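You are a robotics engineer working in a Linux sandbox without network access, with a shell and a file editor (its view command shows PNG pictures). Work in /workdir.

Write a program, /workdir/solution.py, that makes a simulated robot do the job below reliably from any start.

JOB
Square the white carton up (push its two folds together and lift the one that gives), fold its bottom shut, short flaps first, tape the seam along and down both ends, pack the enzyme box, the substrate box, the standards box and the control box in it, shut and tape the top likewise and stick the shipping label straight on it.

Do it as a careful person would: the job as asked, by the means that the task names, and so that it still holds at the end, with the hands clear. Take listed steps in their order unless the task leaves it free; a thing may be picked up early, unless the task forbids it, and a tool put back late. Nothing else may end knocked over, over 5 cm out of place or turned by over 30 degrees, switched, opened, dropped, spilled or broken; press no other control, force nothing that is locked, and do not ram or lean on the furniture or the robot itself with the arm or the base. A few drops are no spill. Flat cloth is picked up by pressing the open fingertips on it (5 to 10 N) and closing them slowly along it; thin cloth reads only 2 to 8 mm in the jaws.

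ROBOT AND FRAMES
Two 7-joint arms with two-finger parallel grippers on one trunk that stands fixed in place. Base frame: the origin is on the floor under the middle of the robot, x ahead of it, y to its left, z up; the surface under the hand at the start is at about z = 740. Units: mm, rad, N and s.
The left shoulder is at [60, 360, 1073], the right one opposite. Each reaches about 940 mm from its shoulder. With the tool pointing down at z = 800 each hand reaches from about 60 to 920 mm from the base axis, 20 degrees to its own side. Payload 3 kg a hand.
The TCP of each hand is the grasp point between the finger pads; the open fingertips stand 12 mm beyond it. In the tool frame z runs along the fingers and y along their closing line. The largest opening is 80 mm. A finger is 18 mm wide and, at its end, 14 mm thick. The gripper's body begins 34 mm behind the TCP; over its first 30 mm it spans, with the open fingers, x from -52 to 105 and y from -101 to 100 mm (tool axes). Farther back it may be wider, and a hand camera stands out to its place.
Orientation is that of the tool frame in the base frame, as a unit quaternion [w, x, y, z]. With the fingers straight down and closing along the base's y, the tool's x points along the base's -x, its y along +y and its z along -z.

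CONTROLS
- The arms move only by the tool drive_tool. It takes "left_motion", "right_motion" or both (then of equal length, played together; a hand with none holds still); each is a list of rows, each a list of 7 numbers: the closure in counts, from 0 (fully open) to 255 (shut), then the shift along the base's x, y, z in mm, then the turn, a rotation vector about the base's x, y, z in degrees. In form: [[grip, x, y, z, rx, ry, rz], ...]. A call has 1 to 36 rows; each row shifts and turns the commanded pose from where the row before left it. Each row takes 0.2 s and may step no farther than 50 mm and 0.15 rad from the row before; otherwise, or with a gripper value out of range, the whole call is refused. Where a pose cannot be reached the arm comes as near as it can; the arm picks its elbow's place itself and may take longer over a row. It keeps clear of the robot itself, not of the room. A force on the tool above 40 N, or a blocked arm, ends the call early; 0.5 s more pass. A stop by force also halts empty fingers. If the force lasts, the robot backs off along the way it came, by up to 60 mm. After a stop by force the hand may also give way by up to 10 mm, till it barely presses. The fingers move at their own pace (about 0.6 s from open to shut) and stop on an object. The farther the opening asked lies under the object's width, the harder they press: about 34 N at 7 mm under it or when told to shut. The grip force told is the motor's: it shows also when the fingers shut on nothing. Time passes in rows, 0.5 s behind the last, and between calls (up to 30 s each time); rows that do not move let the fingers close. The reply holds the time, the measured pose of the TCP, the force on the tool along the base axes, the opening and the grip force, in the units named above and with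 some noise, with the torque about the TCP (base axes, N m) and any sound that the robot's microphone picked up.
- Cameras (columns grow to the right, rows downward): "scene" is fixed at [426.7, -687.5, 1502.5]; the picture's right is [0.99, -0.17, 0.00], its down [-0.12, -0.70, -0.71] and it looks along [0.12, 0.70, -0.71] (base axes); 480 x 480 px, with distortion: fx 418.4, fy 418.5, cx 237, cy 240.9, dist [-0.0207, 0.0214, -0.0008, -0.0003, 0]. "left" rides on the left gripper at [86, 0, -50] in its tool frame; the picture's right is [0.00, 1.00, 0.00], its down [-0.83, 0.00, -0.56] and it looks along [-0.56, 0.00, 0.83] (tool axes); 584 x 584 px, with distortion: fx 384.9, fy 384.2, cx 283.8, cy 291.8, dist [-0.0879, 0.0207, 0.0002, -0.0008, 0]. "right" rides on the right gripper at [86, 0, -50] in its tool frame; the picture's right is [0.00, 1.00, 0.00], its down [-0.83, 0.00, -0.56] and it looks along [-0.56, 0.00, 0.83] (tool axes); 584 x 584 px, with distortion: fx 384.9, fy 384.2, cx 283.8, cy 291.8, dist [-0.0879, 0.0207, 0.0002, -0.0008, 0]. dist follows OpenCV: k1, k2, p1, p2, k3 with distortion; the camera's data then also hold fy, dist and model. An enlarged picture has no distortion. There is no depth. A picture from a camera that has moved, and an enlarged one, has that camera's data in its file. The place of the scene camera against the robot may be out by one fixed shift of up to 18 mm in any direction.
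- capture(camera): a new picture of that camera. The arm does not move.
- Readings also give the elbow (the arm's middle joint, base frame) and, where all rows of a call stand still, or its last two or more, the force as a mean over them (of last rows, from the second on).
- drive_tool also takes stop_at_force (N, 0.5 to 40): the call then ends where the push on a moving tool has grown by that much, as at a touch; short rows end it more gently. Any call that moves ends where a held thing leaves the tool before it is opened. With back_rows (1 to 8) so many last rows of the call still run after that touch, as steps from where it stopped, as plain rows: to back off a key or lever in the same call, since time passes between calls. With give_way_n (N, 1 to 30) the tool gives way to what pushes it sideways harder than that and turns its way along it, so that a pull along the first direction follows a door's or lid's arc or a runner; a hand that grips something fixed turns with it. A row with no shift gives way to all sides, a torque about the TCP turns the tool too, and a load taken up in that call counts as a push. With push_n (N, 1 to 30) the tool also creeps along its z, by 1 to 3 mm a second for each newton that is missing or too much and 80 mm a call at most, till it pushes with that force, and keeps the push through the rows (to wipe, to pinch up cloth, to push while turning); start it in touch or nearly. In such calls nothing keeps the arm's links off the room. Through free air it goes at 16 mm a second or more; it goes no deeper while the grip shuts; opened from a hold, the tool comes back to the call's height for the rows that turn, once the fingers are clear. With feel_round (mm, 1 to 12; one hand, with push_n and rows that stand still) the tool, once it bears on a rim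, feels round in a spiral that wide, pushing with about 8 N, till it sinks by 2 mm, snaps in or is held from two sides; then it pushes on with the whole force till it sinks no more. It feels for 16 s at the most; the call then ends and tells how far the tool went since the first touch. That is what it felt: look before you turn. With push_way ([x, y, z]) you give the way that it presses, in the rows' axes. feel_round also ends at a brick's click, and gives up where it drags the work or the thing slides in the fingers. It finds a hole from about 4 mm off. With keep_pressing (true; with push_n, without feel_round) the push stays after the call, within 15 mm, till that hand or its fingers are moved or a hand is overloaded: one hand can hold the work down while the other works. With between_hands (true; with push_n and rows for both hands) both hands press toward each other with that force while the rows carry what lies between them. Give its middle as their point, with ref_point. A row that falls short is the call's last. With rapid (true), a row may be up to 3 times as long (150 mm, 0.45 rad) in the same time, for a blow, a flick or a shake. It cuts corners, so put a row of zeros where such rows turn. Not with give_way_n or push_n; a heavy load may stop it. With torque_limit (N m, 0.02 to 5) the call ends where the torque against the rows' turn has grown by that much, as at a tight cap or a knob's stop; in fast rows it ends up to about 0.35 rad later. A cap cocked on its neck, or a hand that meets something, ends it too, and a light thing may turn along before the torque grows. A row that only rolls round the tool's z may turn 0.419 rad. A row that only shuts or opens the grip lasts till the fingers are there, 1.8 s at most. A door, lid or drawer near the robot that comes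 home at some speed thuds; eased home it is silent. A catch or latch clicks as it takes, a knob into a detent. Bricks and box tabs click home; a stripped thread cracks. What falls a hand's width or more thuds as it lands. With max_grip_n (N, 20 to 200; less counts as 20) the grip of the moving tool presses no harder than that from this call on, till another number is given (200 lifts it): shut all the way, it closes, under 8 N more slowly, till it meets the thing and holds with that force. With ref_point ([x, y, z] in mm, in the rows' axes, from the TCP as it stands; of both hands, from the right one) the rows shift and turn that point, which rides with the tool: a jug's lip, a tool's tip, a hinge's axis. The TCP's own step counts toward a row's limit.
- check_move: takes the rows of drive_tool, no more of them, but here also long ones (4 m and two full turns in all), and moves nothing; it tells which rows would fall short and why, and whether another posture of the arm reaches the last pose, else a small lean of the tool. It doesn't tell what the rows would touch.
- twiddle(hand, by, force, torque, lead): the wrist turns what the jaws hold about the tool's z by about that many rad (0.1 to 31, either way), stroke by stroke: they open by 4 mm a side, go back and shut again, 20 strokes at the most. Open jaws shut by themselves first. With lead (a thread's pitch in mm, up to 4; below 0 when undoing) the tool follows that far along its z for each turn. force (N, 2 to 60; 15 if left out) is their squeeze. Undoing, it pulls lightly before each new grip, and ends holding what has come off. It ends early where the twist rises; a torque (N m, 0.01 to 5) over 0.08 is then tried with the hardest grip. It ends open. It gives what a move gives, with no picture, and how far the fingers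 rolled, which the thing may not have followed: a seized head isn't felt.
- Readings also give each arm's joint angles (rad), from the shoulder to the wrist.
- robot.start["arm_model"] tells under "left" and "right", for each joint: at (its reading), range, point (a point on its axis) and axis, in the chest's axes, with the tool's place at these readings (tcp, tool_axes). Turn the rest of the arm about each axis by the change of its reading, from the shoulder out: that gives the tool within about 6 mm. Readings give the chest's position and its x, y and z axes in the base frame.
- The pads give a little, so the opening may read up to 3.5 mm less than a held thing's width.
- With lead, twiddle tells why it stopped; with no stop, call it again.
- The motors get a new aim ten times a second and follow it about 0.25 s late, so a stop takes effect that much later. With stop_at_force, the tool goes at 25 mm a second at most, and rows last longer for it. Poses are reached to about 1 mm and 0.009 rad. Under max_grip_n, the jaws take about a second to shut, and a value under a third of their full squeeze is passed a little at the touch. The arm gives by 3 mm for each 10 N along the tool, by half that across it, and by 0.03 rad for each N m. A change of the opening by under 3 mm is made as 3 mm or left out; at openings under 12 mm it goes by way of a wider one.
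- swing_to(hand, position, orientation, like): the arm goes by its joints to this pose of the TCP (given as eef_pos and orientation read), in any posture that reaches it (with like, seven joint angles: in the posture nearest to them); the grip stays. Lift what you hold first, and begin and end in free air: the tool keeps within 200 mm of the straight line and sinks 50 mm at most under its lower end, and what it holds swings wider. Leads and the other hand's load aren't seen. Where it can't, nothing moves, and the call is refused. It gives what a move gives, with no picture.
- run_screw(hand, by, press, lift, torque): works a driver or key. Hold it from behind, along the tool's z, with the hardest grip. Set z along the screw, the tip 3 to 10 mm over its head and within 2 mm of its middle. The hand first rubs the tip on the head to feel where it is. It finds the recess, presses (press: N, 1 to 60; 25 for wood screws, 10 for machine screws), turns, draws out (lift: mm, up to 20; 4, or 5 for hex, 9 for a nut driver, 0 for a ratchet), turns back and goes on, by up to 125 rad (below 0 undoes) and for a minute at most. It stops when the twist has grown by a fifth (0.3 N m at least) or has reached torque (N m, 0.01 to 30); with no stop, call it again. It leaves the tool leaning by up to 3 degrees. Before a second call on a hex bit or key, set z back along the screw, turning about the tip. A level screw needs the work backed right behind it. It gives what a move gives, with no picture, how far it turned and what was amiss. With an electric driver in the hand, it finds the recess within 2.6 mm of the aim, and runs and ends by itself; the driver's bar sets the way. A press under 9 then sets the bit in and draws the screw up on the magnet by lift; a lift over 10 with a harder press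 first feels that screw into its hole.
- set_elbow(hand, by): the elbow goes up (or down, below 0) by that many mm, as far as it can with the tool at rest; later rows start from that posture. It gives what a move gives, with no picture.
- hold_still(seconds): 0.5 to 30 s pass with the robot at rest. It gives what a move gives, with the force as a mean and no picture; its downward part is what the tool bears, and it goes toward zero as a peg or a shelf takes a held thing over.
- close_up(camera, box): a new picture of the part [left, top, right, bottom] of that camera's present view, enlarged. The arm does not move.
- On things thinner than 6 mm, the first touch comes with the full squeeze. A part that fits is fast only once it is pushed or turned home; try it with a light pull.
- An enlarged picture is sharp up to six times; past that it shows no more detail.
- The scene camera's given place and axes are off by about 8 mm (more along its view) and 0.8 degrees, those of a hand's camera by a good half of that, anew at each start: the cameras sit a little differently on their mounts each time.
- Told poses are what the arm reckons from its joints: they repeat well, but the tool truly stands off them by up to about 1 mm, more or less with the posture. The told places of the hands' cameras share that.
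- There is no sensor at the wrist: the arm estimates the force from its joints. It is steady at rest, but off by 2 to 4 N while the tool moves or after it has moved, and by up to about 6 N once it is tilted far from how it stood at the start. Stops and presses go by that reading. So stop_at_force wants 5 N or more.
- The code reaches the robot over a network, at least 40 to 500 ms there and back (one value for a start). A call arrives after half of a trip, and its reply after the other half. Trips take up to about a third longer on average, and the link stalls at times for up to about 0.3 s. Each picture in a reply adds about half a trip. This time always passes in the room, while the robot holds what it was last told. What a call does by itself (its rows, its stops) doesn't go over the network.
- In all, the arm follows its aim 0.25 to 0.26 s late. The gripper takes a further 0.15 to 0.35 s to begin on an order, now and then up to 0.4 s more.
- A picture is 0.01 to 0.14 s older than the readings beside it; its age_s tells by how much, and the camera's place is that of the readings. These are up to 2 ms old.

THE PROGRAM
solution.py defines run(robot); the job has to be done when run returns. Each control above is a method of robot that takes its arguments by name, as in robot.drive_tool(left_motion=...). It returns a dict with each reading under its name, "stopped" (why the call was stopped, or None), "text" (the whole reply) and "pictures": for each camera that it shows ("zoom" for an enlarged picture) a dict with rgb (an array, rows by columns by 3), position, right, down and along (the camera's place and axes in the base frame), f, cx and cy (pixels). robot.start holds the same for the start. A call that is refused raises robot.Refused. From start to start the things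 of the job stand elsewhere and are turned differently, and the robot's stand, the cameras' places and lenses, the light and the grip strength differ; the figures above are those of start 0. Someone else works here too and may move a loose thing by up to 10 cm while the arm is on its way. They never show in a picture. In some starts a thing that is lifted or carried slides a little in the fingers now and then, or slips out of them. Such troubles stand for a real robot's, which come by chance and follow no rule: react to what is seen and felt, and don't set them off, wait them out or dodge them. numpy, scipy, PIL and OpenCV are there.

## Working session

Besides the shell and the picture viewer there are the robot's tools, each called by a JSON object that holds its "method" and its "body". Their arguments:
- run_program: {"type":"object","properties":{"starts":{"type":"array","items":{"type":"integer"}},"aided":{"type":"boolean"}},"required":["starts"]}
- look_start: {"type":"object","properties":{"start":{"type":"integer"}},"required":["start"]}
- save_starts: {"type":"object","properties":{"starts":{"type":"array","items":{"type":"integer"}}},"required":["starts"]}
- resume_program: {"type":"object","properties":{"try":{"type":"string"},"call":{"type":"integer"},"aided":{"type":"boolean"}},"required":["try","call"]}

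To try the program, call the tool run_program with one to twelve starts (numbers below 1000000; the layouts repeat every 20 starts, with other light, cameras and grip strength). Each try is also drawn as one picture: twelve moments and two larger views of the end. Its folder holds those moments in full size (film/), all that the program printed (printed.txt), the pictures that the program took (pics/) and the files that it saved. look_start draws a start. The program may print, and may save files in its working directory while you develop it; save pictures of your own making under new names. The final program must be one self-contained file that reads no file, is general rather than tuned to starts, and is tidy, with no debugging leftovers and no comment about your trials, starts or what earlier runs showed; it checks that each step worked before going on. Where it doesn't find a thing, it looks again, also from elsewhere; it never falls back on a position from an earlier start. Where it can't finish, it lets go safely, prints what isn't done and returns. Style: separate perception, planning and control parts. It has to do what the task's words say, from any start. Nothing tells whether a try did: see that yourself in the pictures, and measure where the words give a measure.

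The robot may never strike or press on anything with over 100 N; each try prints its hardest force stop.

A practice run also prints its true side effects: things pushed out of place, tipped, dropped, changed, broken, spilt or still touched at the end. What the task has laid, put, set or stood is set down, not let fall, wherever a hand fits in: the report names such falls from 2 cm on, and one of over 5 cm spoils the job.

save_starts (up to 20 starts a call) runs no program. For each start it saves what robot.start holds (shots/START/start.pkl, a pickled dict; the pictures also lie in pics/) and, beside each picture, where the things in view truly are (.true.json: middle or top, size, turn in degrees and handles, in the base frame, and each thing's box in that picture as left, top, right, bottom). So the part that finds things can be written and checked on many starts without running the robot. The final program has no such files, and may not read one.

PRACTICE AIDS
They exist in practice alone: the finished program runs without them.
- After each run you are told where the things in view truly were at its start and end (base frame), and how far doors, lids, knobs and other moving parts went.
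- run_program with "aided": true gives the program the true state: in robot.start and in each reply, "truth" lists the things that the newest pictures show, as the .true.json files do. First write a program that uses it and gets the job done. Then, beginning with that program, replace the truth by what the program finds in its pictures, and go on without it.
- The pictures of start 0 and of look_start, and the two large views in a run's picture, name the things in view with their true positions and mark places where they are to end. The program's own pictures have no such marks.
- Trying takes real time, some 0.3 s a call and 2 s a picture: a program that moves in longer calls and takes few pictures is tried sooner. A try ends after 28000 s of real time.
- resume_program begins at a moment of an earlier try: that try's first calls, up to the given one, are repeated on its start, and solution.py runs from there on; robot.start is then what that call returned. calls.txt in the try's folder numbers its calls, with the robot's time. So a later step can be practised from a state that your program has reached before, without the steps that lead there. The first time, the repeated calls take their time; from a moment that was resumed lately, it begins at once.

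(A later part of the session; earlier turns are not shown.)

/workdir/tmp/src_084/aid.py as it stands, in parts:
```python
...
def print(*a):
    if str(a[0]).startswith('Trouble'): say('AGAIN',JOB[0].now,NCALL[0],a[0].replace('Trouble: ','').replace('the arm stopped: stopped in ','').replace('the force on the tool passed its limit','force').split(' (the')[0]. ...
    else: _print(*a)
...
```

{"method": "run_program", "body": {"starts": [38,39,42,43,47,50,53,54,55,46], "aided": true}}

```text
start 38: the program ran to its end; ended at 1805 s after 737 calls; force stops 0; side effects: none; picture: runs/086_start38/film.png
truly, at the start (base frame, mm): white carton middle [489.0, 163.0, 742.0], turned -87.0 degrees; enzyme box middle [668.0, 262.0, 758.0], turned 76.0 degrees; white carton inside top [444.0, 160.0, 828.0], turned -87.0 degrees; substrate box middle [551.0, 452.0, 759.0], turned 168.0 degrees; standards box middle [717.0, 26.0, 757.0], turned 63.0 degrees; control box middle [761.0, 227.0, 756.0], turned 70.0 degrees; shipping label middle [517.0, -406.0, 815.0], turned -64.0 degrees; white carton left bottom flap middle [397.0, 193.0, 749.0], turned to 0.0 degrees (shut 90.0, open 0.0); white carton left wall middle [487.0, 198.0, 749.0], turned to 2.0 degrees (shut 90.0, open 0.0); white carton back wall middle [499.0, -6.0, 752.0], turned to 178.0 degrees (shut 90.0, open 0.0); white carton back top flap middle [593.0, -1.0, 752.0], turned to 0.0 degrees (shut 90.0, open 0.0); white carton right wall middle [501.0, -42.0, 745.0], turned to 2.0 degrees (shut 90.0, open 0.0); white carton right top flap middle [591.0, -36.0, 745.0], turned to -0.0 degrees (shut 90.0, open 0.0); white carton front bottom flap middle [395.0, 158.0, 742.0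], turned to 0.0 degrees (shut 90.0, open 0.0); white carton left top flap middle [577.0, 203.0, 749.0], turned to 0.0 degrees (shut 90.0, open 0.0); white carton back bottom flap middle [405.0, -12.0, 752.0], turned to 0.0 degrees (shut 90.0, open 0.0)
truly, at the end (base frame, mm): white carton middle [433.0, 74.0, 792.0], turned 78.0 degrees; shipping label middle [479.0, 75.0, 845.0], turned -13.0 degrees; label feeder middle [540.0, -395.0, 777.0], turned -64.0 degrees; white carton right top flap middle [536.0, 136.0, 839.0], turned to 90.5 degrees (shut 90.0, open 0.0); white carton right wall middle [544.0, 179.0, 792.0], turned to 87.8 degrees (shut 90.0, open 0.0); blue tape gun middle [577.0, -193.0, 769.0], turned -16.0 degrees; white carton front top flap middle [475.0, 65.0, 843.0], turned to 90.3 degrees (shut 90.0, open 0.0)
truly, parts that move: white carton left bottom flap turns from 90 (shut) to 0 (open) degrees: 0 at the start, 0 to 153.2 on the way, 89.7 at the end; white carton left wall turns from 90 (shut) to 0 (open) degrees: 2 at the start, 2 to 134.8 on the way, 87.8 at the end; white carton back wall turns from 90 (shut) to 0 (open) degrees: 178 at the start, 45.2 to 178 on the way, 92.2 at the end; white carton back top flap turns from 90 (shut) to 0 (open) degrees: 0 at the start, -86.2 to 90.3 on the way, 90.1 at the end; white carton right wall turns from 90 (shut) to 0 (open) degrees: 2 at the start, 2 to 134.8 on the way, 87.8 at the end; white carton right top flap turns from 90 (shut) to 0 (open) degrees: -0 at the start, -0.4 to 151.2 on the way, 90.5 at the end; white carton front bottom flap turns from 90 (shut) to 0 (open) degrees: 0 at the start, -86.1 to 90.3 on the way, 90 at the end; white carton left top flap turns from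 90 (shut) to 0 (open) degrees: 0 at the start, -36.1 to 120.6 on the way, 90 at the end
AGAIN tape2 478 row 3 (right hand): the held thing left the tool
AGAIN tape2 536 row 36 (right hand): the held thing left the tool
AGAIN tape2 593 row 6 (right hand): the held thing left the tool
label [  9.   42.6 105. ] -1.0 [844.0, 845.0]

start 39: the program ran to its end; ended at 1423 s after 658 calls; force stops 0; side effects: none; picture: runs/086_start39/film.png
truly, at the start (base frame, mm): white carton middle [501.0, 270.0, 742.0], turned -109.0 degrees; enzyme box middle [416.0, 507.0, 758.0], turned 65.0 degrees; white carton inside top [458.0, 285.0, 828.0], turned -109.0 degrees; substrate box middle [728.0, 378.0, 759.0], turned 134.0 degrees; standards box middle [660.0, 552.0, 757.0], turned 56.0 degrees; control box middle [555.0, 464.0, 756.0], turned 134.0 degrees; shipping label middle [519.0, -377.0, 815.0], turned -129.0 degrees; white carton back wall middle [445.0, 110.0, 752.0], turned to 178.0 degrees (shut 90.0, open 0.0); white carton left bottom flap middle [427.0, 333.0, 749.0], turned to 0.0 degrees (shut 90.0, open 0.0); white carton right wall middle [433.0, 76.0, 745.0], turned to 2.0 degrees (shut 90.0, open 0.0); white carton back bottom flap middle [356.0, 141.0, 752.0], turned to 0.0 degrees (shut 90.0, open 0.0); white carton right bottom flap middle [348.0, 106.0, 745.0], turned to -0.0 degrees (shut 90.0, open 0.0); white carton back top flap middle [533.0, 79.0, 752.0], turned to 0.0 degrees (shut 90.0, open 0.0); white carton front bottom flap middle [412.0, 301.0, 742.0], turned to 0.0 degrees (shut 90.0, open 0.0); white carton right top flap middle [518.0, 47.0, 745.0], turned to -0.0 degrees (shut 90.0, open 0.0); white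 carton left wall middle [512.0, 303.0, 749.0], turned to 2.0 degrees (shut 90.0, open 0.0)
truly, at the end (base frame, mm): white carton middle [504.0, 158.0, 792.0], turned -2.0 degrees; shipping label middle [508.0, 113.0, 845.0], turned -92.0 degrees; label feeder middle [539.0, -393.0, 777.0], turned -129.0 degrees; white carton front top flap middle [502.0, 114.0, 843.0], turned to 90.3 degrees (shut 90.0, open 0.0); blue tape gun middle [542.0, -188.0, 769.0], turned -11.0 degrees; white carton left top flap middle [426.0, 75.0, 839.0], turned to 90.0 degrees (shut 90.0, open 0.0)
truly, parts that move: white carton back wall turns from 90 (shut) to 0 (open) degrees: 178 at the start, 45.2 to 178 on the way, 92.2 at the end; white carton left bottom flap turns from 90 (shut) to 0 (open) degrees: 0 at the start, 0 to 151.8 on the way, 89.7 at the end; white carton right wall turns from 90 (shut) to 0 (open) degrees: 2 at the start, 2 to 134.8 on the way, 87.8 at the end; white carton back bottom flap turns from 90 (shut) to 0 (open) degrees: 0 at the start, -86.4 to 90.3 on the way, 90 at the end; white carton right bottom flap turns from 90 (shut) to 0 (open) degrees: -0 at the start, -0 to 151.2 on the way, 89.7 at the end; white carton back top flap turns from 90 (shut) to 0 (open) degrees: 0 at the start, -87 to 90.3 on the way, 90.1 at the end; white carton front bottom flap turns from 90 (shut) to 0 (open) degrees: 0 at the start, -86.6 to 90.3 on the way, 90 at the end; white carton right top flap turns from 90 (shut) to 0 (open) degrees: -0 at the start, -0.4 to 151 on the way, 90.4 at the end
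AGAIN park 37 row 8 (left hand): the held thing left the tool
AGAIN control 418 row 7 (left hand): the held thing left the tool
AGAIN tape2 577 row 17 (right hand): the held thing left the tool
label [  3.5  42.9 105. ] -0.3 [844.0, 845.0]

start 42: the program ran to its end; ended at 598 s after 213 calls; force stops 0; side effects: none; picture: runs/086_start42/film.png
truly, at the start (base frame, mm): white carton middle [671.0, 225.0, 742.0], turned -87.0 degrees; enzyme box middle [654.0, 442.0, 758.0], turned 118.0 degrees; white carton inside top [626.0, 222.0, 828.0], turned -87.0 degrees; substrate box middle [657.0, 589.0, 759.0], turned 10.0 degrees; standards box middle [510.0, 508.0, 757.0], turned -178.0 degrees; control box middle [778.0, 455.0, 756.0], turned -38.0 degrees; shipping label middle [662.0, -315.0, 815.0], turned -112.0 degrees; white carton back bottom flap middle [587.0, 50.0, 752.0], turned to 0.0 degrees (shut 90.0, open 0.0); white carton right bottom flap middle [592.0, 15.0, 745.0], turned to -0.0 degrees (shut 90.0, open 0.0); white carton front bottom flap middle [577.0, 220.0, 742.0], turned to 0.0 degrees (shut 90.0, open 0.0); white carton back wall middle [680.0, 55.0, 752.0], turned to 178.0 degrees (shut 90.0, open 0.0); white carton left bottom flap middle [579.0, 255.0, 749.0], turned to 0.0 degrees (shut 90.0, open 0.0); blue tape gun middle [643.0, -131.0, 769.0], turned -3.0 degrees
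truly, at the end (base frame, mm): white carton middle [593.0, 186.0, 876.0], turned 180.0 degrees; enzyme box middle [588.0, 647.0, 758.0], turned 99.0 degrees; white carton inside top [593.0, 100.0, 921.0], turned 180.0 degrees; substrate box middle [671.0, 648.0, 759.0], turned 100.0 degrees; standards box middle [503.0, 649.0, 757.0], turned -79.0 degrees; control box middle [754.0, 648.0, 756.0], turned 99.0 degrees; white carton left bottom flap middle [669.0, 101.0, 915.0], turned to 100.6 degrees (shut 90.0, open 0.0); white carton right bottom flap middle [510.0, 99.0, 915.0], turned to 101.1 degrees (shut 90.0, open 0.0); white carton left wall middle [711.0, 99.0, 876.0], turned to 87.7 degrees (shut 90.0, open 0.0); white carton front bottom flap middle [593.0, 217.0, 958.0], turned to -44.6 degrees (shut 90.0, open 0.0); white carton back bottom flap middle [585.0, -17.0, 958.0], turned to -44.1 degrees (shut 90.0, open 0.0); white carton right wall middle [468.0, 100.0, 876.0], turned to 87.7 degrees (shut 90.0, open 0.0); white carton back wall middle [585.0, 13.0, 876.0], turned to 92.3 degrees (shut 90.0, open 0.0); white carton left top flap middle [711.0, 99.0, 787.0], turned to -0.0 degrees (shut 90.0, open 0.0); white carton right top flap middle [468.0, 101.0, 787.0], turned to 0.0 degrees (shut 90.0, open 0.0); white carton front top flap middle [593.0, 186.0, 783.0], turned to 0.8 degrees (shut 90.0, open 0.0)
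truly, parts that move: white carton back bottom flap turns from 90 (shut) to 0 (open) degrees: 0 at the start, -86 to 0.2 on the way, -44.1 at the end; white carton right bottom flap turns from 90 (shut) to 0 (open) degrees: -0 at the start, -0 to 154.5 on the way, 101.1 at the end; white carton front bottom flap turns from 90 (shut) to 0 (open) degrees: 0 at the start, -86.7 to 0.2 on the way, -44.6 at the end; white carton back wall turns from 90 (shut) to 0 (open) degrees: 178 at the start, 45 to 178 on the way, 92.3 at the end; white carton left bottom flap turns from 90 (shut) to 0 (open) degrees: 0 at the start, 0 to 153.5 on the way, 100.6 at the end; white carton left wall turns from 90 (shut) to 0 (open) degrees: 2 at the start, 2 to 135 on the way, 87.7 at the end; white carton left top flap turns from 90 (shut) to 0 (open) degrees: 0 at the start, 0 to 0 on the way, -0 at the end; white carton front top flap turns from 90 (shut) to 0 (open) degrees: 0 at the start, 0 to 1 on the way, 0.8 at the end
AGAIN short1 128 row 1 (left hand): the arm was blocked (arm near the other arm)
AGAIN short1 149 row 1 (left hand): the arm was blocked (arm near the other arm)
AGAIN short1 170 row 1 (left hand): the arm was blocked (arm near the other arm)
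AGAIN short1 191 row 1 (left hand): the arm was blocked (arm near the other arm)
AGAIN short1 212 row 1 (left hand): the arm was blocked (arm near the other arm)
FAILED short1

start 43: the program ran to its end; ended at 1429 s after 585 calls; force stops 0; side effects: none; picture: runs/086_start43/film.png
truly, at the start (base frame, mm): white carton middle [470.0, 62.0, 742.0], turned -87.0 degrees; enzyme box middle [389.0, 265.0, 758.0], turned 73.0 degrees; white carton inside top [426.0, 60.0, 828.0], turned -87.0 degrees; substrate box middle [482.0, 383.0, 759.0], turned -27.0 degrees; standards box middle [707.0, 86.0, 757.0], turned 11.0 degrees; control box middle [572.0, 250.0, 756.0], turned -13.0 degrees; white carton back top flap middle [572.0, -103.0, 752.0], turned to 0.0 degrees (shut 90.0, open 0.0); white carton back wall middle [478.0, -107.0, 752.0], turned to 178.0 degrees (shut 90.0, open 0.0); blue tape gun middle [567.0, -292.0, 769.0], turned 1.0 degrees; white carton left wall middle [469.0, 97.0, 749.0], turned to 2.0 degrees (shut 90.0, open 0.0); white carton left top flap middle [559.0, 102.0, 749.0], turned to 0.0 degrees (shut 90.0, open 0.0); white carton back bottom flap middle [385.0, -112.0, 752.0], turned to 0.0 degrees (shut 90.0, open 0.0); white carton left bottom flap middle [379.0, 93.0, 749.0], turned to 0.0 degrees (shut 90.0, open 0.0); white carton front top flap middle [564.0, 67.0, 742.0], turned to 0.0 degrees (shut 90.0, open 0.0); white carton front bottom flap middle [377.0, 58.0, 742.0], turned to 0.0 degrees (shut 90.0, open 0.0); leaflet middle [902.0, -35.0, 873.0], turned -89.0 degrees
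truly, at the end (base frame, mm): white carton middle [435.0, 75.0, 792.0], turned 79.0 degrees; shipping label middle [480.0, 73.0, 845.0], turned -13.0 degrees; label feeder middle [431.0, -495.0, 777.0], turned -89.0 degrees; blue tape gun middle [568.0, -295.0, 769.0], turned 0.0 degrees; white carton right top flap middle [538.0, 137.0, 839.0], turned to 90.0 degrees (shut 90.0, open 0.0); white carton right wall middle [545.0, 180.0, 792.0], turned to 88.2 degrees (shut 90.0, open 0.0); white carton front top flap middle [478.0, 66.0, 843.0], turned to 90.2 degrees (shut 90.0, open 0.0)
truly, parts that move: white carton back top flap turns from 90 (shut) to 0 (open) degrees: 0 at the start, -85.9 to 90.3 on the way, 90.1 at the end; white carton back wall turns from 90 (shut) to 0 (open) degrees: 178 at the start, 45 to 178 on the way, 91.8 at the end; white carton left wall turns from 90 (shut) to 0 (open) degrees: 2 at the start, 2 to 135 on the way, 88.2 at the end; white carton left top flap turns from 90 (shut) to 0 (open) degrees: 0 at the start, -36.7 to 122.4 on the way, 89.9 at the end; white carton back bottom flap turns from 90 (shut) to 0 (open) degrees: 0 at the start, -86.3 to 90.3 on the way, 90 at the end; white carton left bottom flap turns from 90 (shut) to 0 (open) degrees: 0 at the start, 0 to 156.5 on the way, 89.7 at the end; white carton front top flap turns from 90 (shut) to 0 (open) degrees: 0 at the start, -86.3 to 90.3 on the way, 90.2 at the end; white carton front bottom flap turns from 90 (shut) to 0 (open) degrees: 0 at the start, -86.4 to 90.4 on the way, 90 at the end
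AGAIN park 45 the control box isn't in the fingers.
  off 415 control find_box {'yaw': -12.0, 'h': -28.0}
label [  4.2  41.8 105. ] -1.6 [844.0, 845.0]

start 47: the program ran to its end; ended at 1465 s after 614 calls; force stops 1, the hardest at 40 N; side effects: none; picture: runs/086_start47/film.png
truly, at the start (base frame, mm): white carton middle [389.0, 288.0, 742.0], turned -55.0 degrees; enzyme box middle [615.0, 343.0, 758.0], turned 159.0 degrees; white carton inside top [352.0, 263.0, 828.0], turned -55.0 degrees; substrate box middle [470.0, 537.0, 759.0], turned -115.0 degrees; standards box middle [367.0, 502.0, 757.0], turned -23.0 degrees; control box middle [667.0, 467.0, 756.0], turned -80.0 degrees; shipping label middle [435.0, -408.0, 815.0], turned -112.0 degrees; white carton right wall middle [507.0, 121.0, 745.0], turned to 2.0 degrees (shut 90.0, open 0.0); white carton right top flap middle [580.0, 173.0, 745.0], turned to -0.0 degrees (shut 90.0, open 0.0); white carton back wall middle [487.0, 150.0, 752.0], turned to 178.0 degrees (shut 90.0, open 0.0); white carton back top flap middle [563.0, 204.0, 752.0], turned to 0.0 degrees (shut 90.0, open 0.0); white carton right bottom flap middle [434.0, 69.0, 745.0], turned to -0.0 degrees (shut 90.0, open 0.0); white carton back bottom flap middle [410.0, 96.0, 752.0], turned to 0.0 degrees (shut 90.0, open 0.0); leaflet middle [809.0, 53.0, 873.0], turned -91.0 degrees; white carton left top flap middle [442.0, 369.0, 749.0], turned to 0.0 degrees (shut 90.0, open 0.0); white carton front top flap middle [465.0, 343.0, 742.0], turned to 0.0 degrees (shut 90.0, open 0.0)
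truly, at the end (base frame, mm): white carton middle [464.0, 152.0, 792.0], turned -1.0 degrees; shipping label middle [472.0, 108.0, 845.0], turned -91.0 degrees; label feeder middle [459.0, -418.0, 777.0], turned -112.0 degrees; blue tape gun middle [483.0, -209.0, 769.0], turned 5.0 degrees; white carton front top flap middle [463.0, 109.0, 843.0], turned to 90.3 degrees (shut 90.0, open 0.0); white carton left top flap middle [386.0, 68.0, 839.0], turned to 90.0 degrees (shut 90.0, open 0.0); white carton right top flap middle [544.0, 62.0, 838.0], turned to 91.0 degrees (shut 90.0, open 0.0)
truly, parts that move: white carton right wall turns from 90 (shut) to 0 (open) degrees: 2 at the start, 2 to 135 on the way, 87.8 at the end; white carton right top flap turns from 90 (shut) to 0 (open) degrees: -0 at the start, -0.2 to 151.8 on the way, 91 at the end; white carton back wall turns from 90 (shut) to 0 (open) degrees: 178 at the start, 45 to 178 on the way, 92.2 at the end; white carton back top flap turns from 90 (shut) to 0 (open) degrees: 0 at the start, -86 to 90.3 on the way, 90.1 at the end; white carton right bottom flap turns from 90 (shut) to 0 (open) degrees: -0 at the start, -0 to 151.1 on the way, 89.7 at the end; white carton back bottom flap turns from 90 (shut) to 0 (open) degrees: 0 at the start, -86 to 90.3 on the way, 90 at the end; white carton left top flap turns from 90 (shut) to 0 (open) degrees: 0 at the start, -36.2 to 121.4 on the way, 90 at the end; white carton front top flap turns from 90 (shut) to 0 (open) degrees: 0 at the start, -86.2 to 90.3 on the way, 90.3 at the end
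AGAIN flip 233 row 8 (right hand): force at 40 N
  off 245 flip find_carton {'y': -19.2, 'yaw': -173.0}
AGAIN flip 260 the carton isn't to be seen.
label [  6.6  42.9 105. ] 0.1 [844.0, 846.0]

start 50: the program ran to its end; ended at 1621 s after 651 calls; force stops 0; side effects: none; picture: runs/086_start50/film.png
truly, at the start (base frame, mm): white carton middle [598.0, 99.0, 742.0], turned -123.0 degrees; enzyme box middle [416.0, 235.0, 758.0], turned -26.0 degrees; white carton inside top [561.0, 123.0, 828.0], turned -123.0 degrees; substrate box middle [618.0, 332.0, 759.0], turned 88.0 degrees; standards box middle [431.0, 455.0, 757.0], turned 113.0 degrees; control box middle [763.0, 226.0, 756.0], turned -139.0 degrees; shipping label middle [659.0, -445.0, 815.0], turned -92.0 degrees; blue tape gun middle [606.0, -280.0, 769.0], turned -8.0 degrees; white carton back top flap middle [583.0, -95.0, 752.0], turned to 0.0 degrees (shut 90.0, open 0.0); white carton right top flap middle [561.0, -122.0, 745.0], turned to -0.0 degrees (shut 90.0, open 0.0); white carton left bottom flap middle [542.0, 177.0, 749.0], turned to 0.0 degrees (shut 90.0, open 0.0); white carton front bottom flap middle [520.0, 150.0, 742.0], turned to 0.0 degrees (shut 90.0, open 0.0); white carton back wall middle [505.0, -43.0, 752.0], turned to 178.0 degrees (shut 90.0, open 0.0); white carton right wall middle [486.0, -73.0, 745.0], turned to 2.0 degrees (shut 90.0, open 0.0); white carton front top flap middle [677.0, 47.0, 742.0], turned to 0.0 degrees (shut 90.0, open 0.0); label feeder middle [685.0, -446.0, 777.0], turned -92.0 degrees
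truly, at the end (base frame, mm): white carton middle [517.0, 152.0, 792.0], turned -1.0 degrees; shipping label middle [526.0, 109.0, 845.0], turned -89.0 degrees; label feeder middle [685.0, -445.0, 777.0], turned -92.0 degrees; blue tape gun middle [606.0, -284.0, 769.0], turned -9.0 degrees; white carton front top flap middle [517.0, 108.0, 843.0], turned to 90.3 degrees (shut 90.0, open 0.0); white carton left top flap middle [441.0, 67.0, 839.0], turned to 90.0 degrees (shut 90.0, open 0.0)
truly, parts that move: white carton back top flap turns from 90 (shut) to 0 (open) degrees: 0 at the start, -86.5 to 90.3 on the way, 90.1 at the end; white carton right top flap turns from 90 (shut) to 0 (open) degrees: -0 at the start, -0.3 to 152 on the way, 91.1 at the end; white carton left bottom flap turns from 90 (shut) to 0 (open) degrees: 0 at the start, 0 to 150.8 on the way, 89.8 at the end; white carton front bottom flap turns from 90 (shut) to 0 (open) degrees: 0 at the start, -86.8 to 90.3 on the way, 90 at the end; white carton back wall turns from 90 (shut) to 0 (open) degrees: 178 at the start, 45 to 178 on the way, 92.2 at the end; white carton right wall turns from 90 (shut) to 0 (open) degrees: 2 at the start, 2 to 135 on the way, 87.8 at the end; white carton front top flap turns from 90 (shut) to 0 (open) degrees: 0 at the start, -86.4 to 90.3 on the way, 90.3 at the end; white carton left wall turns from 90 (shut) to 0 (open) degrees: 2 at the start, 2 to 135 on the way, 87.8 at the end
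AGAIN tape1 155 row 6 (right hand): the held thing left the tool
AGAIN tape2 486 row 9 (right hand): the held thing left the tool
AGAIN tape2 519 row 7 (right hand): the held thing left the tool
label [  6.2  43.1 105. ] 1.4 [844.0, 845.0]

start 53: the program ran to its end; ended at 1306 s after 560 calls; force stops 0; side effects: none; picture: runs/086_start53/film.png
truly, at the start (base frame, mm): white carton middle [447.0, 215.0, 742.0], turned -95.0 degrees; enzyme box middle [634.0, 376.0, 758.0], turned -49.0 degrees; white carton inside top [402.0, 219.0, 828.0], turned -95.0 degrees; substrate box middle [379.0, 421.0, 759.0], turned -101.0 degrees; standards box middle [532.0, 445.0, 757.0], turned 119.0 degrees; control box middle [671.0, 238.0, 756.0], turned 163.0 degrees; shipping label middle [523.0, -329.0, 815.0], turned -88.0 degrees; white carton back wall middle [434.0, 46.0, 752.0], turned to 178.0 degrees (shut 90.0, open 0.0); white carton back top flap middle [527.0, 39.0, 752.0], turned to 0.0 degrees (shut 90.0, open 0.0); white carton right top flap middle [520.0, 4.0, 745.0], turned to -0.0 degrees (shut 90.0, open 0.0); white carton right wall middle [431.0, 11.0, 745.0], turned to 2.0 degrees (shut 90.0, open 0.0); white carton back bottom flap middle [340.0, 54.0, 752.0], turned to 0.0 degrees (shut 90.0, open 0.0); white carton right bottom flap middle [341.0, 18.0, 745.0], turned to -0.0 degrees (shut 90.0, open 0.0); white carton front top flap middle [540.0, 208.0, 742.0], turned to 0.0 degrees (shut 90.0, open 0.0); white carton left top flap middle [539.0, 243.0, 749.0], turned to 0.0 degrees (shut 90.0, open 0.0); white carton left wall middle [450.0, 250.0, 749.0], turned to 2.0 degrees (shut 90.0, open 0.0)
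truly, at the end (base frame, mm): white carton middle [522.0, 159.0, 792.0], turned -2.0 degrees; shipping label middle [528.0, 114.0, 845.0], turned -91.0 degrees; label feeder middle [549.0, -329.0, 777.0], turned -88.0 degrees; white carton front top flap middle [520.0, 115.0, 843.0], turned to 90.3 degrees (shut 90.0, open 0.0); blue tape gun middle [570.0, -165.0, 769.0], turned -8.0 degrees; white carton left top flap middle [444.0, 76.0, 839.0], turned to 90.0 degrees (shut 90.0, open 0.0)
truly, parts that move: white carton back wall turns from 90 (shut) to 0 (open) degrees: 178 at the start, 45 to 178 on the way, 92.2 at the end; white carton back top flap turns from 90 (shut) to 0 (open) degrees: 0 at the start, -86.3 to 90.3 on the way, 90.1 at the end; white carton right top flap turns from 90 (shut) to 0 (open) degrees: -0 at the start, -0.3 to 150.3 on the way, 90.1 at the end; white carton right wall turns from 90 (shut) to 0 (open) degrees: 2 at the start, 2 to 135 on the way, 87.8 at the end; white carton back bottom flap turns from 90 (shut) to 0 (open) degrees: 0 at the start, -86 to 90.3 on the way, 90 at the end; white carton right bottom flap turns from 90 (shut) to 0 (open) degrees: -0 at the start, -0 to 150.2 on the way, 89.7 at the end; white carton front top flap turns from 90 (shut) to 0 (open) degrees: 0 at the start, -86.5 to 90.3 on the way, 90.3 at the end; white carton left top flap turns from 90 (shut) to 0 (open) degrees: 0 at the start, -36.2 to 122.2 on the way, 90 at the end
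label [  4.2  42.5 105. ] 0.7 [844.0, 845.0]

start 54: the program ran to its end; ended at 1351 s after 650 calls; force stops 4, the hardest at 40 N; side effects: none; picture: runs/086_start54/film.png
truly, at the start (base frame, mm): white carton middle [550.0, 170.0, 742.0], turned -90.0 degrees; enzyme box middle [482.0, 365.0, 758.0], turned 105.0 degrees; white carton inside top [505.0, 170.0, 828.0], turned -90.0 degrees; substrate box middle [726.0, 345.0, 759.0], turned -146.0 degrees; standards box middle [548.0, 518.0, 757.0], turned -81.0 degrees; control box middle [696.0, 509.0, 756.0], turned 125.0 degrees; shipping label middle [575.0, -370.0, 815.0], turned -90.0 degrees; white carton left bottom flap middle [460.0, 205.0, 749.0], turned to 0.0 degrees (shut 90.0, open 0.0); white carton back wall middle [550.0, 0.0, 752.0], turned to 178.0 degrees (shut 90.0, open 0.0); white carton back top flap middle [644.0, 0.0, 752.0], turned to 0.0 degrees (shut 90.0, open 0.0); white carton right wall middle [550.0, -35.0, 745.0], turned to 2.0 degrees (shut 90.0, open 0.0); white carton front bottom flap middle [456.0, 170.0, 742.0], turned to 0.0 degrees (shut 90.0, open 0.0); white carton right top flap middle [640.0, -35.0, 745.0], turned to -0.0 degrees (shut 90.0, open 0.0); white carton left wall middle [550.0, 205.0, 749.0], turned to 2.0 degrees (shut 90.0, open 0.0); white carton back bottom flap middle [456.0, 0.0, 752.0], turned to 0.0 degrees (shut 90.0, open 0.0); white carton right bottom flap middle [460.0, -35.0, 745.0], turned to -0.0 degrees (shut 90.0, open 0.0)
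truly, at the end (base frame, mm): white carton middle [523.0, 161.0, 792.0], turned -4.0 degrees; shipping label middle [575.0, -370.0, 815.0], turned -90.0 degrees; blue tape gun middle [524.0, -151.0, 769.0], turned -63.0 degrees; white carton back wall middle [517.0, -13.0, 792.0], turned to 92.2 degrees (shut 90.0, open 0.0); label feeder middle [601.0, -370.0, 777.0], turned -90.0 degrees; white carton back top flap middle [520.0, 31.0, 843.0], turned to 90.2 degrees (shut 90.0, open 0.0); white carton back bottom flap middle [520.0, 31.0, 742.0], turned to 90.0 degrees (shut 90.0, open 0.0); white carton right wall middle [641.0, 65.0, 792.0], turned to 87.8 degrees (shut 90.0, open 0.0); white carton left top flap middle [442.0, 82.0, 839.0], turned to 90.0 degrees (shut 90.0, open 0.0); white carton front top flap middle [520.0, 118.0, 843.0], turned to 90.3 degrees (shut 90.0, open 0.0); white carton left wall middle [398.0, 83.0, 792.0], turned to 87.8 degrees (shut 90.0, open 0.0); leaflet middle [949.0, 50.0, 873.0], turned -90.0 degrees
truly, parts that move: white carton left bottom flap turns from 90 (shut) to 0 (open) degrees: 0 at the start, 0 to 151.2 on the way, 89.7 at the end; white carton back wall turns from 90 (shut) to 0 (open) degrees: 178 at the start, 45 to 178 on the way, 92.2 at the end; white carton back top flap turns from 90 (shut) to 0 (open) degrees: 0 at the start, -86.1 to 90.3 on the way, 90.2 at the end; white carton right wall turns from 90 (shut) to 0 (open) degrees: 2 at the start, 2 to 135 on the way, 87.8 at the end; white carton front bottom flap turns from 90 (shut) to 0 (open) degrees: 0 at the start, -86.5 to 90.3 on the way, 90 at the end; white carton right top flap turns from 90 (shut) to 0 (open) degrees: -0 at the start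, -0.4 to 151 on the way, 90.3 at the end; white carton left wall turns from 90 (shut) to 0 (open) degrees: 2 at the start, 2 to 135 on the way, 87.8 at the end; white carton back bottom flap turns from 90 (shut) to 0 (open) degrees: 0 at the start, -85.9 to 90.3 on the way, 90 at the end
AGAIN standards 355 row 4 (left hand): the held thing left the tool
  roller_offset 501 [-11   0] s0.89 86
AGAIN tape2 541 row 9 (right hand): the held thing left the tool
  off 560 tape2 find_gun {'yaw': -4.0}
AGAIN tape2 570 row 23 (right hand): force at 40 N
AGAIN tape2 597 row 5 (right hand): force at 40 N
AGAIN tape2 624 row 3 (right hand): force at 40 N
AGAIN tape2 649 row 5 (right hand): force at 40 N
FAILED tape2

start 55: the program ran to its end; ended at 1372 s after 620 calls; force stops 3, the hardest at 40 N; side effects: kit carton back top is still touched; kit carton front top is still touched; picture: runs/086_start55/film.png
truly, at the start (base frame, mm): white carton middle [500.0, 70.0, 742.0], turned -90.0 degrees; enzyme box middle [364.0, 362.0, 758.0], turned -82.0 degrees; white carton inside top [455.0, 70.0, 828.0], turned -90.0 degrees; substrate box middle [729.0, 388.0, 759.0], turned -176.0 degrees; standards box middle [570.0, 240.0, 757.0], turned -164.0 degrees; control box middle [688.0, 179.0, 756.0], turned 35.0 degrees; shipping label middle [525.0, -470.0, 815.0], turned -90.0 degrees; white carton back wall middle [500.0, -100.0, 752.0], turned to 178.0 degrees (shut 90.0, open 0.0); white carton right wall middle [500.0, -135.0, 745.0], turned to 2.0 degrees (shut 90.0, open 0.0); white carton back top flap middle [594.0, -100.0, 752.0], turned to 0.0 degrees (shut 90.0, open 0.0); white carton right top flap middle [590.0, -135.0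, 745.0], turned to -0.0 degrees (shut 90.0, open 0.0); white carton back bottom flap middle [406.0, -100.0, 752.0], turned to 0.0 degrees (shut 90.0, open 0.0); white carton right bottom flap middle [410.0, -135.0, 745.0], turned to -0.0 degrees (shut 90.0, open 0.0); blue tape gun middle [508.0, -315.0, 769.0], turned 0.0 degrees; white carton left bottom flap middle [410.0, 105.0, 749.0], turned to 0.0 degrees (shut 90.0, open 0.0); white carton left wall middle [500.0, 105.0, 749.0], turned to 2.0 degrees (shut 90.0, open 0.0)
truly, at the end (base frame, mm): white carton middle [519.0, 158.0, 792.0], turned -3.0 degrees; shipping label middle [525.0, -470.0, 815.0], turned -90.0 degrees; white carton left top flap middle [438.0, 75.0, 839.0], turned to 89.7 degrees (shut 90.0, open 0.0); white carton front top flap middle [517.0, 115.0, 844.0], turned to 88.7 degrees (shut 90.0, open 0.0); white carton left wall middle [395.0, 76.0, 792.0], turned to 88.9 degrees (shut 90.0, open 0.0); white carton back top flap middle [516.0, 27.0, 844.0], turned to 88.7 degrees (shut 90.0, open 0.0); blue tape gun middle [487.0, -301.0, 769.0], turned -20.0 degrees; white carton back wall middle [514.0, -16.0, 792.0], turned to 91.1 degrees (shut 90.0, open 0.0); white carton right top flap middle [595.0, 67.0, 838.0], turned to 91.1 degrees (shut 90.0, open 0.0); label feeder middle [551.0, -470.0, 777.0], turned -90.0 degrees
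truly, parts that move: white carton back wall turns from 90 (shut) to 0 (open) degrees: 178 at the start, 45 to 178 on the way, 91.1 at the end; white carton right wall turns from 90 (shut) to 0 (open) degrees: 2 at the start, 2 to 135 on the way, 88.9 at the end; white carton back top flap turns from 90 (shut) to 0 (open) degrees: 0 at the start, -87 to 90.3 on the way, 88.7 at the end; white carton right top flap turns from 90 (shut) to 0 (open) degrees: -0 at the start, -0.4 to 152.1 on the way, 91.1 at the end; white carton back bottom flap turns from 90 (shut) to 0 (open) degrees: 0 at the start, -85.6 to 90.3 on the way, 90 at the end; white carton right bottom flap turns from 90 (shut) to 0 (open) degrees: -0 at the start, -0 to 152 on the way, 89.7 at the end; white carton left bottom flap turns from 90 (shut) to 0 (open) degrees: 0 at the start, 0 to 152.1 on the way, 89.7 at the end; white carton left wall turns from 90 (shut) to 0 (open) degrees: 2 at the start, 2 to 135 on the way, 88.9 at the end
AGAIN substrate 312 row 5 (left hand): the held thing left the tool
  off 335 substrate find_box {'x': -18.9, 'y': 15.5, 'yaw': 87.6}
AGAIN tape2 505 row 22 (right hand): the held thing left the tool
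AGAIN tape2 530 row 5 (right hand): force at 40 N
AGAIN tape2 553 row 4 (right hand): force at 40 N
AGAIN tape2 575 row 7 (right hand): force at 40 N
AGAIN tape2 619 row 7 (right hand): the held thing left the tool
FAILED tape2

start 46: the program ran to its end; ended at 697 s after 264 calls; force stops 0; side effects: kit carton back bottom is still touched; picture: runs/086_start46/film.png
truly, at the start (base frame, mm): white carton middle [500.0, 198.0, 742.0], turned -77.0 degrees; enzyme box middle [595.0, 534.0, 758.0], turned 47.0 degrees; white carton inside top [456.0, 188.0, 828.0], turned -77.0 degrees; substrate box middle [492.0, 524.0, 759.0], turned -122.0 degrees; standards box middle [395.0, 387.0, 757.0], turned 135.0 degrees; control box middle [741.0, 443.0, 756.0], turned -145.0 degrees; shipping label middle [635.0, -341.0, 815.0], turned -66.0 degrees; white carton back bottom flap middle [448.0, 11.0, 752.0], turned to 0.0 degrees (shut 90.0, open 0.0); white carton back wall middle [539.0, 33.0, 752.0], turned to 178.0 degrees (shut 90.0, open 0.0); white carton back top flap middle [630.0, 54.0, 752.0], turned to 0.0 degrees (shut 90.0, open 0.0); white carton front bottom flap middle [409.0, 176.0, 742.0], turned to 0.0 degrees (shut 90.0, open 0.0); blue tape gun middle [540.0, -142.0, 769.0], turned -6.0 degrees; white carton left bottom flap middle [404.0, 211.0, 749.0], turned to 0.0 degrees (shut 90.0, open 0.0); white carton left wall middle [492.0, 232.0, 749.0], turned to 2.0 degrees (shut 90.0, open 0.0); white carton front top flap middle [591.0, 220.0, 742.0], turned to 0.0 degrees (shut 90.0, open 0.0); white carton left top flap middle [579.0, 253.0, 749.0], turned to 0.0 degrees (shut 90.0, open 0.0)
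truly, at the end (base frame, mm): white carton middle [502.0, 159.0, 876.0], turned -179.0 degrees; enzyme box middle [633.0, 647.0, 758.0], turned 100.0 degrees; white carton inside top [503.0, 72.0, 921.0], turned -179.0 degrees; substrate box middle [465.0, 647.0, 759.0], turned -80.0 degrees; standards box middle [380.0, 649.0, 757.0], turned 101.0 degrees; control box middle [548.0, 648.0, 756.0], turned -80.0 degrees; shipping label middle [635.0, -341.0, 815.0], turned -66.0 degrees; white carton back bottom flap middle [497.0, 23.0, 948.0], turned to 61.4 degrees (shut 90.0, open 0.0); white carton back wall middle [497.0, -15.0, 876.0], turned to 92.3 degrees (shut 90.0, open 0.0); white carton left bottom flap middle [579.0, 74.0, 923.0], turned to 90.4 degrees (shut 90.0, open 0.0); white carton right bottom flap middle [421.0, 70.0, 923.0], turned to 90.0 degrees (shut 90.0, open 0.0); white carton front bottom flap middle [503.0, 124.0, 953.0], turned to 53.3 degrees (shut 90.0, open 0.0); white carton left wall middle [622.0, 73.0, 876.0], turned to 87.7 degrees (shut 90.0, open 0.0); white carton back top flap middle [497.0, -14.0, 783.0], turned to 1.8 degrees (shut 90.0, open 0.0); white carton right wall middle [378.0, 71.0, 876.0], turned to 87.7 degrees (shut 90.0, open 0.0); blue tape gun middle [409.0, -110.0, 789.0], turned -151.0 degrees
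truly, parts that move: white carton back bottom flap turns from 90 (shut) to 0 (open) degrees: 0 at the start, -86 to 90.3 on the way, 61.4 at the end; white carton back wall turns from 90 (shut) to 0 (open) degrees: 178 at the start, 45 to 178 on the way, 92.3 at the end; white carton back top flap turns from 90 (shut) to 0 (open) degrees: 0 at the start, -0.5 to 2.2 on the way, 1.8 at the end; white carton front bottom flap turns from 90 (shut) to 0 (open) degrees: 0 at the start, -85.5 to 90.3 on the way, 53.3 at the end; white carton left bottom flap turns from 90 (shut) to 0 (open) degrees: 0 at the start, 0 to 151.1 on the way, 90.4 at the end; white carton left wall turns from 90 (shut) to 0 (open) degrees: 2 at the start, 2 to 135 on the way, 87.7 at the end; white carton front top flap turns from 90 (shut) to 0 (open) degrees: 0 at the start, 0 to 2.8 on the way, 0.8 at the end; white carton left top flap turns from 90 (shut) to 0 (open) degrees: 0 at the start, 0 to 0 on the way, -0 at the end
AGAIN park 59 row 7 (left hand): the held thing left the tool
AGAIN tape1 188 row 31 (right hand): the held thing left the tool
AGAIN tape1 207 row 4 (right hand): the force on the tool changed by as much as was asked
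AGAIN tape1 226 row 4 (right hand): the force on the tool changed by as much as was asked
AGAIN tape1 245 row 4 (right hand): the force on the tool changed by as much as was asked
AGAIN tape1 263 row 4 (right hand): the force on the tool changed by as much as was asked
FAILED tape1
```

```bash
cd /workdir; for s in 38 39 50 54 55 46; do echo == $s; grep -B3 -A1 "left the tool" runs/086_start$s/log.txt | grep -v "^AGAIN\|^--" | sed -e 's/l\[[^]]*\]w[0-9.]*q[-0-9.,]* //' -e 's/q[-0-9.,]*//' -e 's/stopped in //' -e 's/the held thing left the tool[^[]*//' | cut -c1-130; done
```

```text
== 38
  475 gripped r[1 0 2]w23.5 
  476 raised r[  1   3 -10]w21.9 
  heard 478 thud
  STOP 478 row 3 (right hand): [449.  63. 861.] [ 676.  -97. 1073.]
  478  r[ 2  3 -4]w0.0 
  swing 528 right [-2.3, 0.6, 2.2, 2.4, -0.5, 1.2, 0.3]
  530 gun  587.4 -185.2 166.0 plate  s0.00 {'plate': (0.85)} 
  533 relay r[ 1 -1  1]w21.9 
  STOP 534 row 36 (right hand): [ 479.  430. 1077.] [ 517. -148. 1022.]
  536  r[2 0 0]w70.2 
  584 carton  523.8 60.5 -1.8 102.8 90.0 90.0 71.8 90.3 2.2  s0.60  
  588 gun  574.3 -195.5 -12.5 plate  s0.00 {'plate': (0.84)} 
  592 gripped r[2 0 2]w23.4 
  STOP 593 row 6 (right hand): [449.  63. 861.] [ 532. -184.  824.]
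  593  r[ 1  0 -2]w0.0 
== 39
park 20 35.1
  22 box standards 659.9 550.4 57.5 (75, 42, 34)  s0.55 [(0.61), (0.3), (0.11)] 
  31 box enzyme 416.6 505.6 65.1 (70, 45, 36)  s0.79 [(0.87), (0.13), (0.14)] 
  STOP 35 row 8 (left hand): [380. 596. 826.] [ 480. -431. 1081.]
  37  r[ 0  1 -1]w79.9 
control 406 889.4
  410 box control 546.5 595.2 98.4 (60, 40, 32)  s0.79 [(0.86), (0.33), (0.27)] 
  heard 416 thud
  STOP 416 row 7 (left hand): [559. 508. 933.] [ 480. -433. 1080.]
  418  r[ 0  0 -1]w79.9 
  566 near wall r[-6  2 -3]w21.8 rip2
  heard 569 snap
  569 cut 41 r[-2  0 -6]w21.8 
  STOP 576 row 17 (right hand): [573. 268. 910.] [ 510. -170.  903.]
  576 laid r[1 0 1]w0.0 
  577  r[2 1 1]w60.4 
== 50
  146 carton  526.2 63.9 -0.7 187.0 90.0 90.0 89.3 90.1 -3.0  s0.70  
  150 gun  606.1 -279.6 -8.4 plate  s0.00 {'plate': (0.84)} 
  154 gripped r[-2  0  2]w22.9 
  STOP 155 row 6 (right hand): [452.  62. 946.] [ 562. -270.  827.]
  155  r[-2 -1 -2]w0.0 
  swing 479 right [1.8, 0.8, -2.1, 2.4, 0.7, 1.3, -0.7]
  481 gun  607.7 -283.9 -9.8 plate  s0.00 {'plate': (0.84)} 
  485 gripped r[-3  2  1]w22.6 
  STOP 486 row 9 (right hand): [446.  66. 861.] [ 566. -259.  856.]
  486  r[-1  0 -3]w0.0 
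  swing 512 right [-0.9, -0.5, 0.6, 2.4, 0.3, 1.1, -0.4]
  514 gun  583.3 -275.4 -19.1 plate  s0.00 {'plate': (0.84)} 
  518 gripped r[-3  2  2]w22.9 
  STOP 519 row 7 (right hand): [444.  66. 862.] [ 548. -256.  846.]
  519  r[-1  0 -2]w0.0 
== 54
  swing 344 left [0.9, -0.7, -0.9, 2.4, -0.5, 1.2, 0.3]
  346 box standards 572.1 593.9 100.5 (75, 42, 34)  s0.75 [(0.83), (0.28), (0.18)] 
  heard 353 thud
  STOP 353 row 4 (left hand): [563. 416. 978.] [ 480. -432. 1080.]
  355  r[0 0 3]w79.9 
  529 near wall r[-6  2 -1]w21.9 rip2
  heard 533 snap
  533 cut 38 r[0 4 0]w21.9 
  STOP 540 row 9 (right hand): [591. 263. 911.] [ 514. -207.  942.]
  540 laid r[0 1 2]w0.0 
  541  r[0 1 2]w59.7 
== 55
  swing 301 left [0.8, -0.6, -0.9, 2.4, -0.5, 1.2, 0.2]
  303 box substrate 632.4 495.1 99.6 (80, 50, 38)  s0.73 [(0.8), (0.12), (0.3)] 
  heard 310 thud
  STOP 310 row 5 (left hand): [579. 267. 984.] [ 482. -431. 1079.]
  312  r[0 0 2]w80.0 
  swing 498 right [-2.3, 0.6, 2.2, 2.4, -0.5, 1.2, 0.3]
  500 gun  510.0 -318.0 -0.6 plate  s0.00 {'plate': (0.86)} 
  504 gripped r[-2  0  3]w23.2 
  STOP 505 row 22 (right hand): [445.  76. 861.] [ 464. -301.  936.]
  505  r[-2  2  2]w0.0 
  610 carton  518.5 70.5 -2.9 102.8 90.0 90.0 71.5 90.2 0.8  s0.60  
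  614 gun  497.1 -306.0 -16.9 plate  s0.00 {'plate': (0.85)} 
  618 gripped r[-3 -1  5]w23.2 
  STOP 619 row 7 (right hand): [444.  76. 860.] [ 458. -291.  841.]
  619  r[-1 -2  1]w0.0 
== 46
  31 box substrate 492.9 524.2 57.8 (80, 50, 38)  s0.71 [(0.79), 0, (0.12)] 
  40 box control 741.7 442.7 34.4 (60, 40, 32)  s0.83 [(0.91), (0.17), (0.21)] 
  53 box control 721.8 442.8 34.5 (60, 40, 32)  s0.73 [(0.81), (0.35), (0.21)] 
  STOP 57 row 7 (left hand): [662. 515. 822.] [ 479. -431. 1080.]
  59  r[ 0 -1  2]w79.9 
  179 carton  499.9 74.4 0.3 187.0 90.0 90.0 89.5 89.9 -1.9  s0.67  
  183 gun  539.8 -141.6 -6.4 plate  s0.00 {'plate': (0.87)} 
  187 gripped r[ 0 -1  4]w23.2 
  STOP 188 row 31 (right hand): [426.  74. 944.] [ 493. -155.  963.]
  188  r[ 4 -1  1]w0.0 
```

```bash
cd /workdir && for d in runs/07[134]_* runs/08[246]_*; do echo -n "${d#runs/}: "; grep "^AGAIN.*left the tool" $d/log.txt | awk '{printf "%s/%s ", $2,$5}'; echo -n " | gunslide:"; grep "roller_offset" $d/log.txt | sed 's/.*\[\(.*\)\].*/\1/' | tr -s ' ' | tr '\n' ';'; echo; done; ls runs/086_start50 runs/086_start50/film; sed -n 150,158p runs/086_start50/calls.txt | cut -c1-400
```

```text
071_start20:  | gunslide:
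071_start21: substrate/8 substrate/5  | gunslide:
071_start22:  | gunslide:
071_start24:  | gunslide:
071_start25:  | gunslide:
071_start26:  | gunslide:
073_start21: park/5  | gunslide:
073_start22:  | gunslide:
073_start25: substrate/5  | gunslide:
073_start26: tape1/6  | gunslide:
074_start21:  | gunslide:
074_start22:  | gunslide:
074_start26: enzyme/8 standards/7  | gunslide:
074_start27: tape1/17 tape1/5  | gunslide:
082_start28:  | gunslide:
082_start29:  | gunslide:
082_start30: tape1/6  | gunslide:
082_start31:  | gunslide:
082_start32: substrate/7  | gunslide:
082_start33: tape1/7  | gunslide:
084_start30:  | gunslide:12 3;1 0;10 3; 2 -1;
084_start31:  | gunslide:18 1;-3 -2;13 0; 0 -1;
084_start34:  | gunslide:18 3;-5 -2;4 1;18 2;-1 -1;16 2;-1 -1;19 3;-1 -1;
084_start35:  | gunslide:15 1; 2 -1;13 0;1 1;
084_start36:  | gunslide:-3 -1;-2 -1;
084_start37: tape1/7  | gunslide:0 2;-2 -1;
086_start38: tape2/3 tape2/36 tape2/6  | gunslide:0 2;-5 0;0 1;
086_start39: park/8 control/7 tape2/17  | gunslide:-4 1;0 1;-3 0;
086_start42:  | gunslide:
086_start43:  | gunslide:-1 -1;-5 0;1 1;
086_start46: park/7 tape1/31  | gunslide:
086_start47:  | gunslide:-2 2;0 1;
086_start50: tape1/6 tape2/9 tape2/7  | gunslide:0 3;0 5;-1 0;
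086_start53:  | gunslide:0 2;-1 2;
086_start54: standards/4 tape2/9  | gunslide:2 0;-11 0;-1 1;
086_start55: substrate/5 tape2/22 tape2/7  | gunslide:-2 0;
runs/086_start50:
calls.txt
film
film.png
log.pkl
log.txt
pics
printed.txt
solution.py

runs/086_start50/film:
00_0s.png
01_69s.png
02_109s.png
03_179s.png
04_304s.png
05_422s.png
06_633s.png
07_836s.png
08_1033s.png
09_1234s.png
10_1375s.png
11_1621s.png
150 415.5 s capture
151 419.6 s drive_tool
152 421.0 s drive_tool
153 422.5 s drive_tool
154 424.4 s drive_tool
155 426.9 s drive_tool
156 427.2 s capture
157 428.7 s hold_still
158 431.0 s hold_still
```

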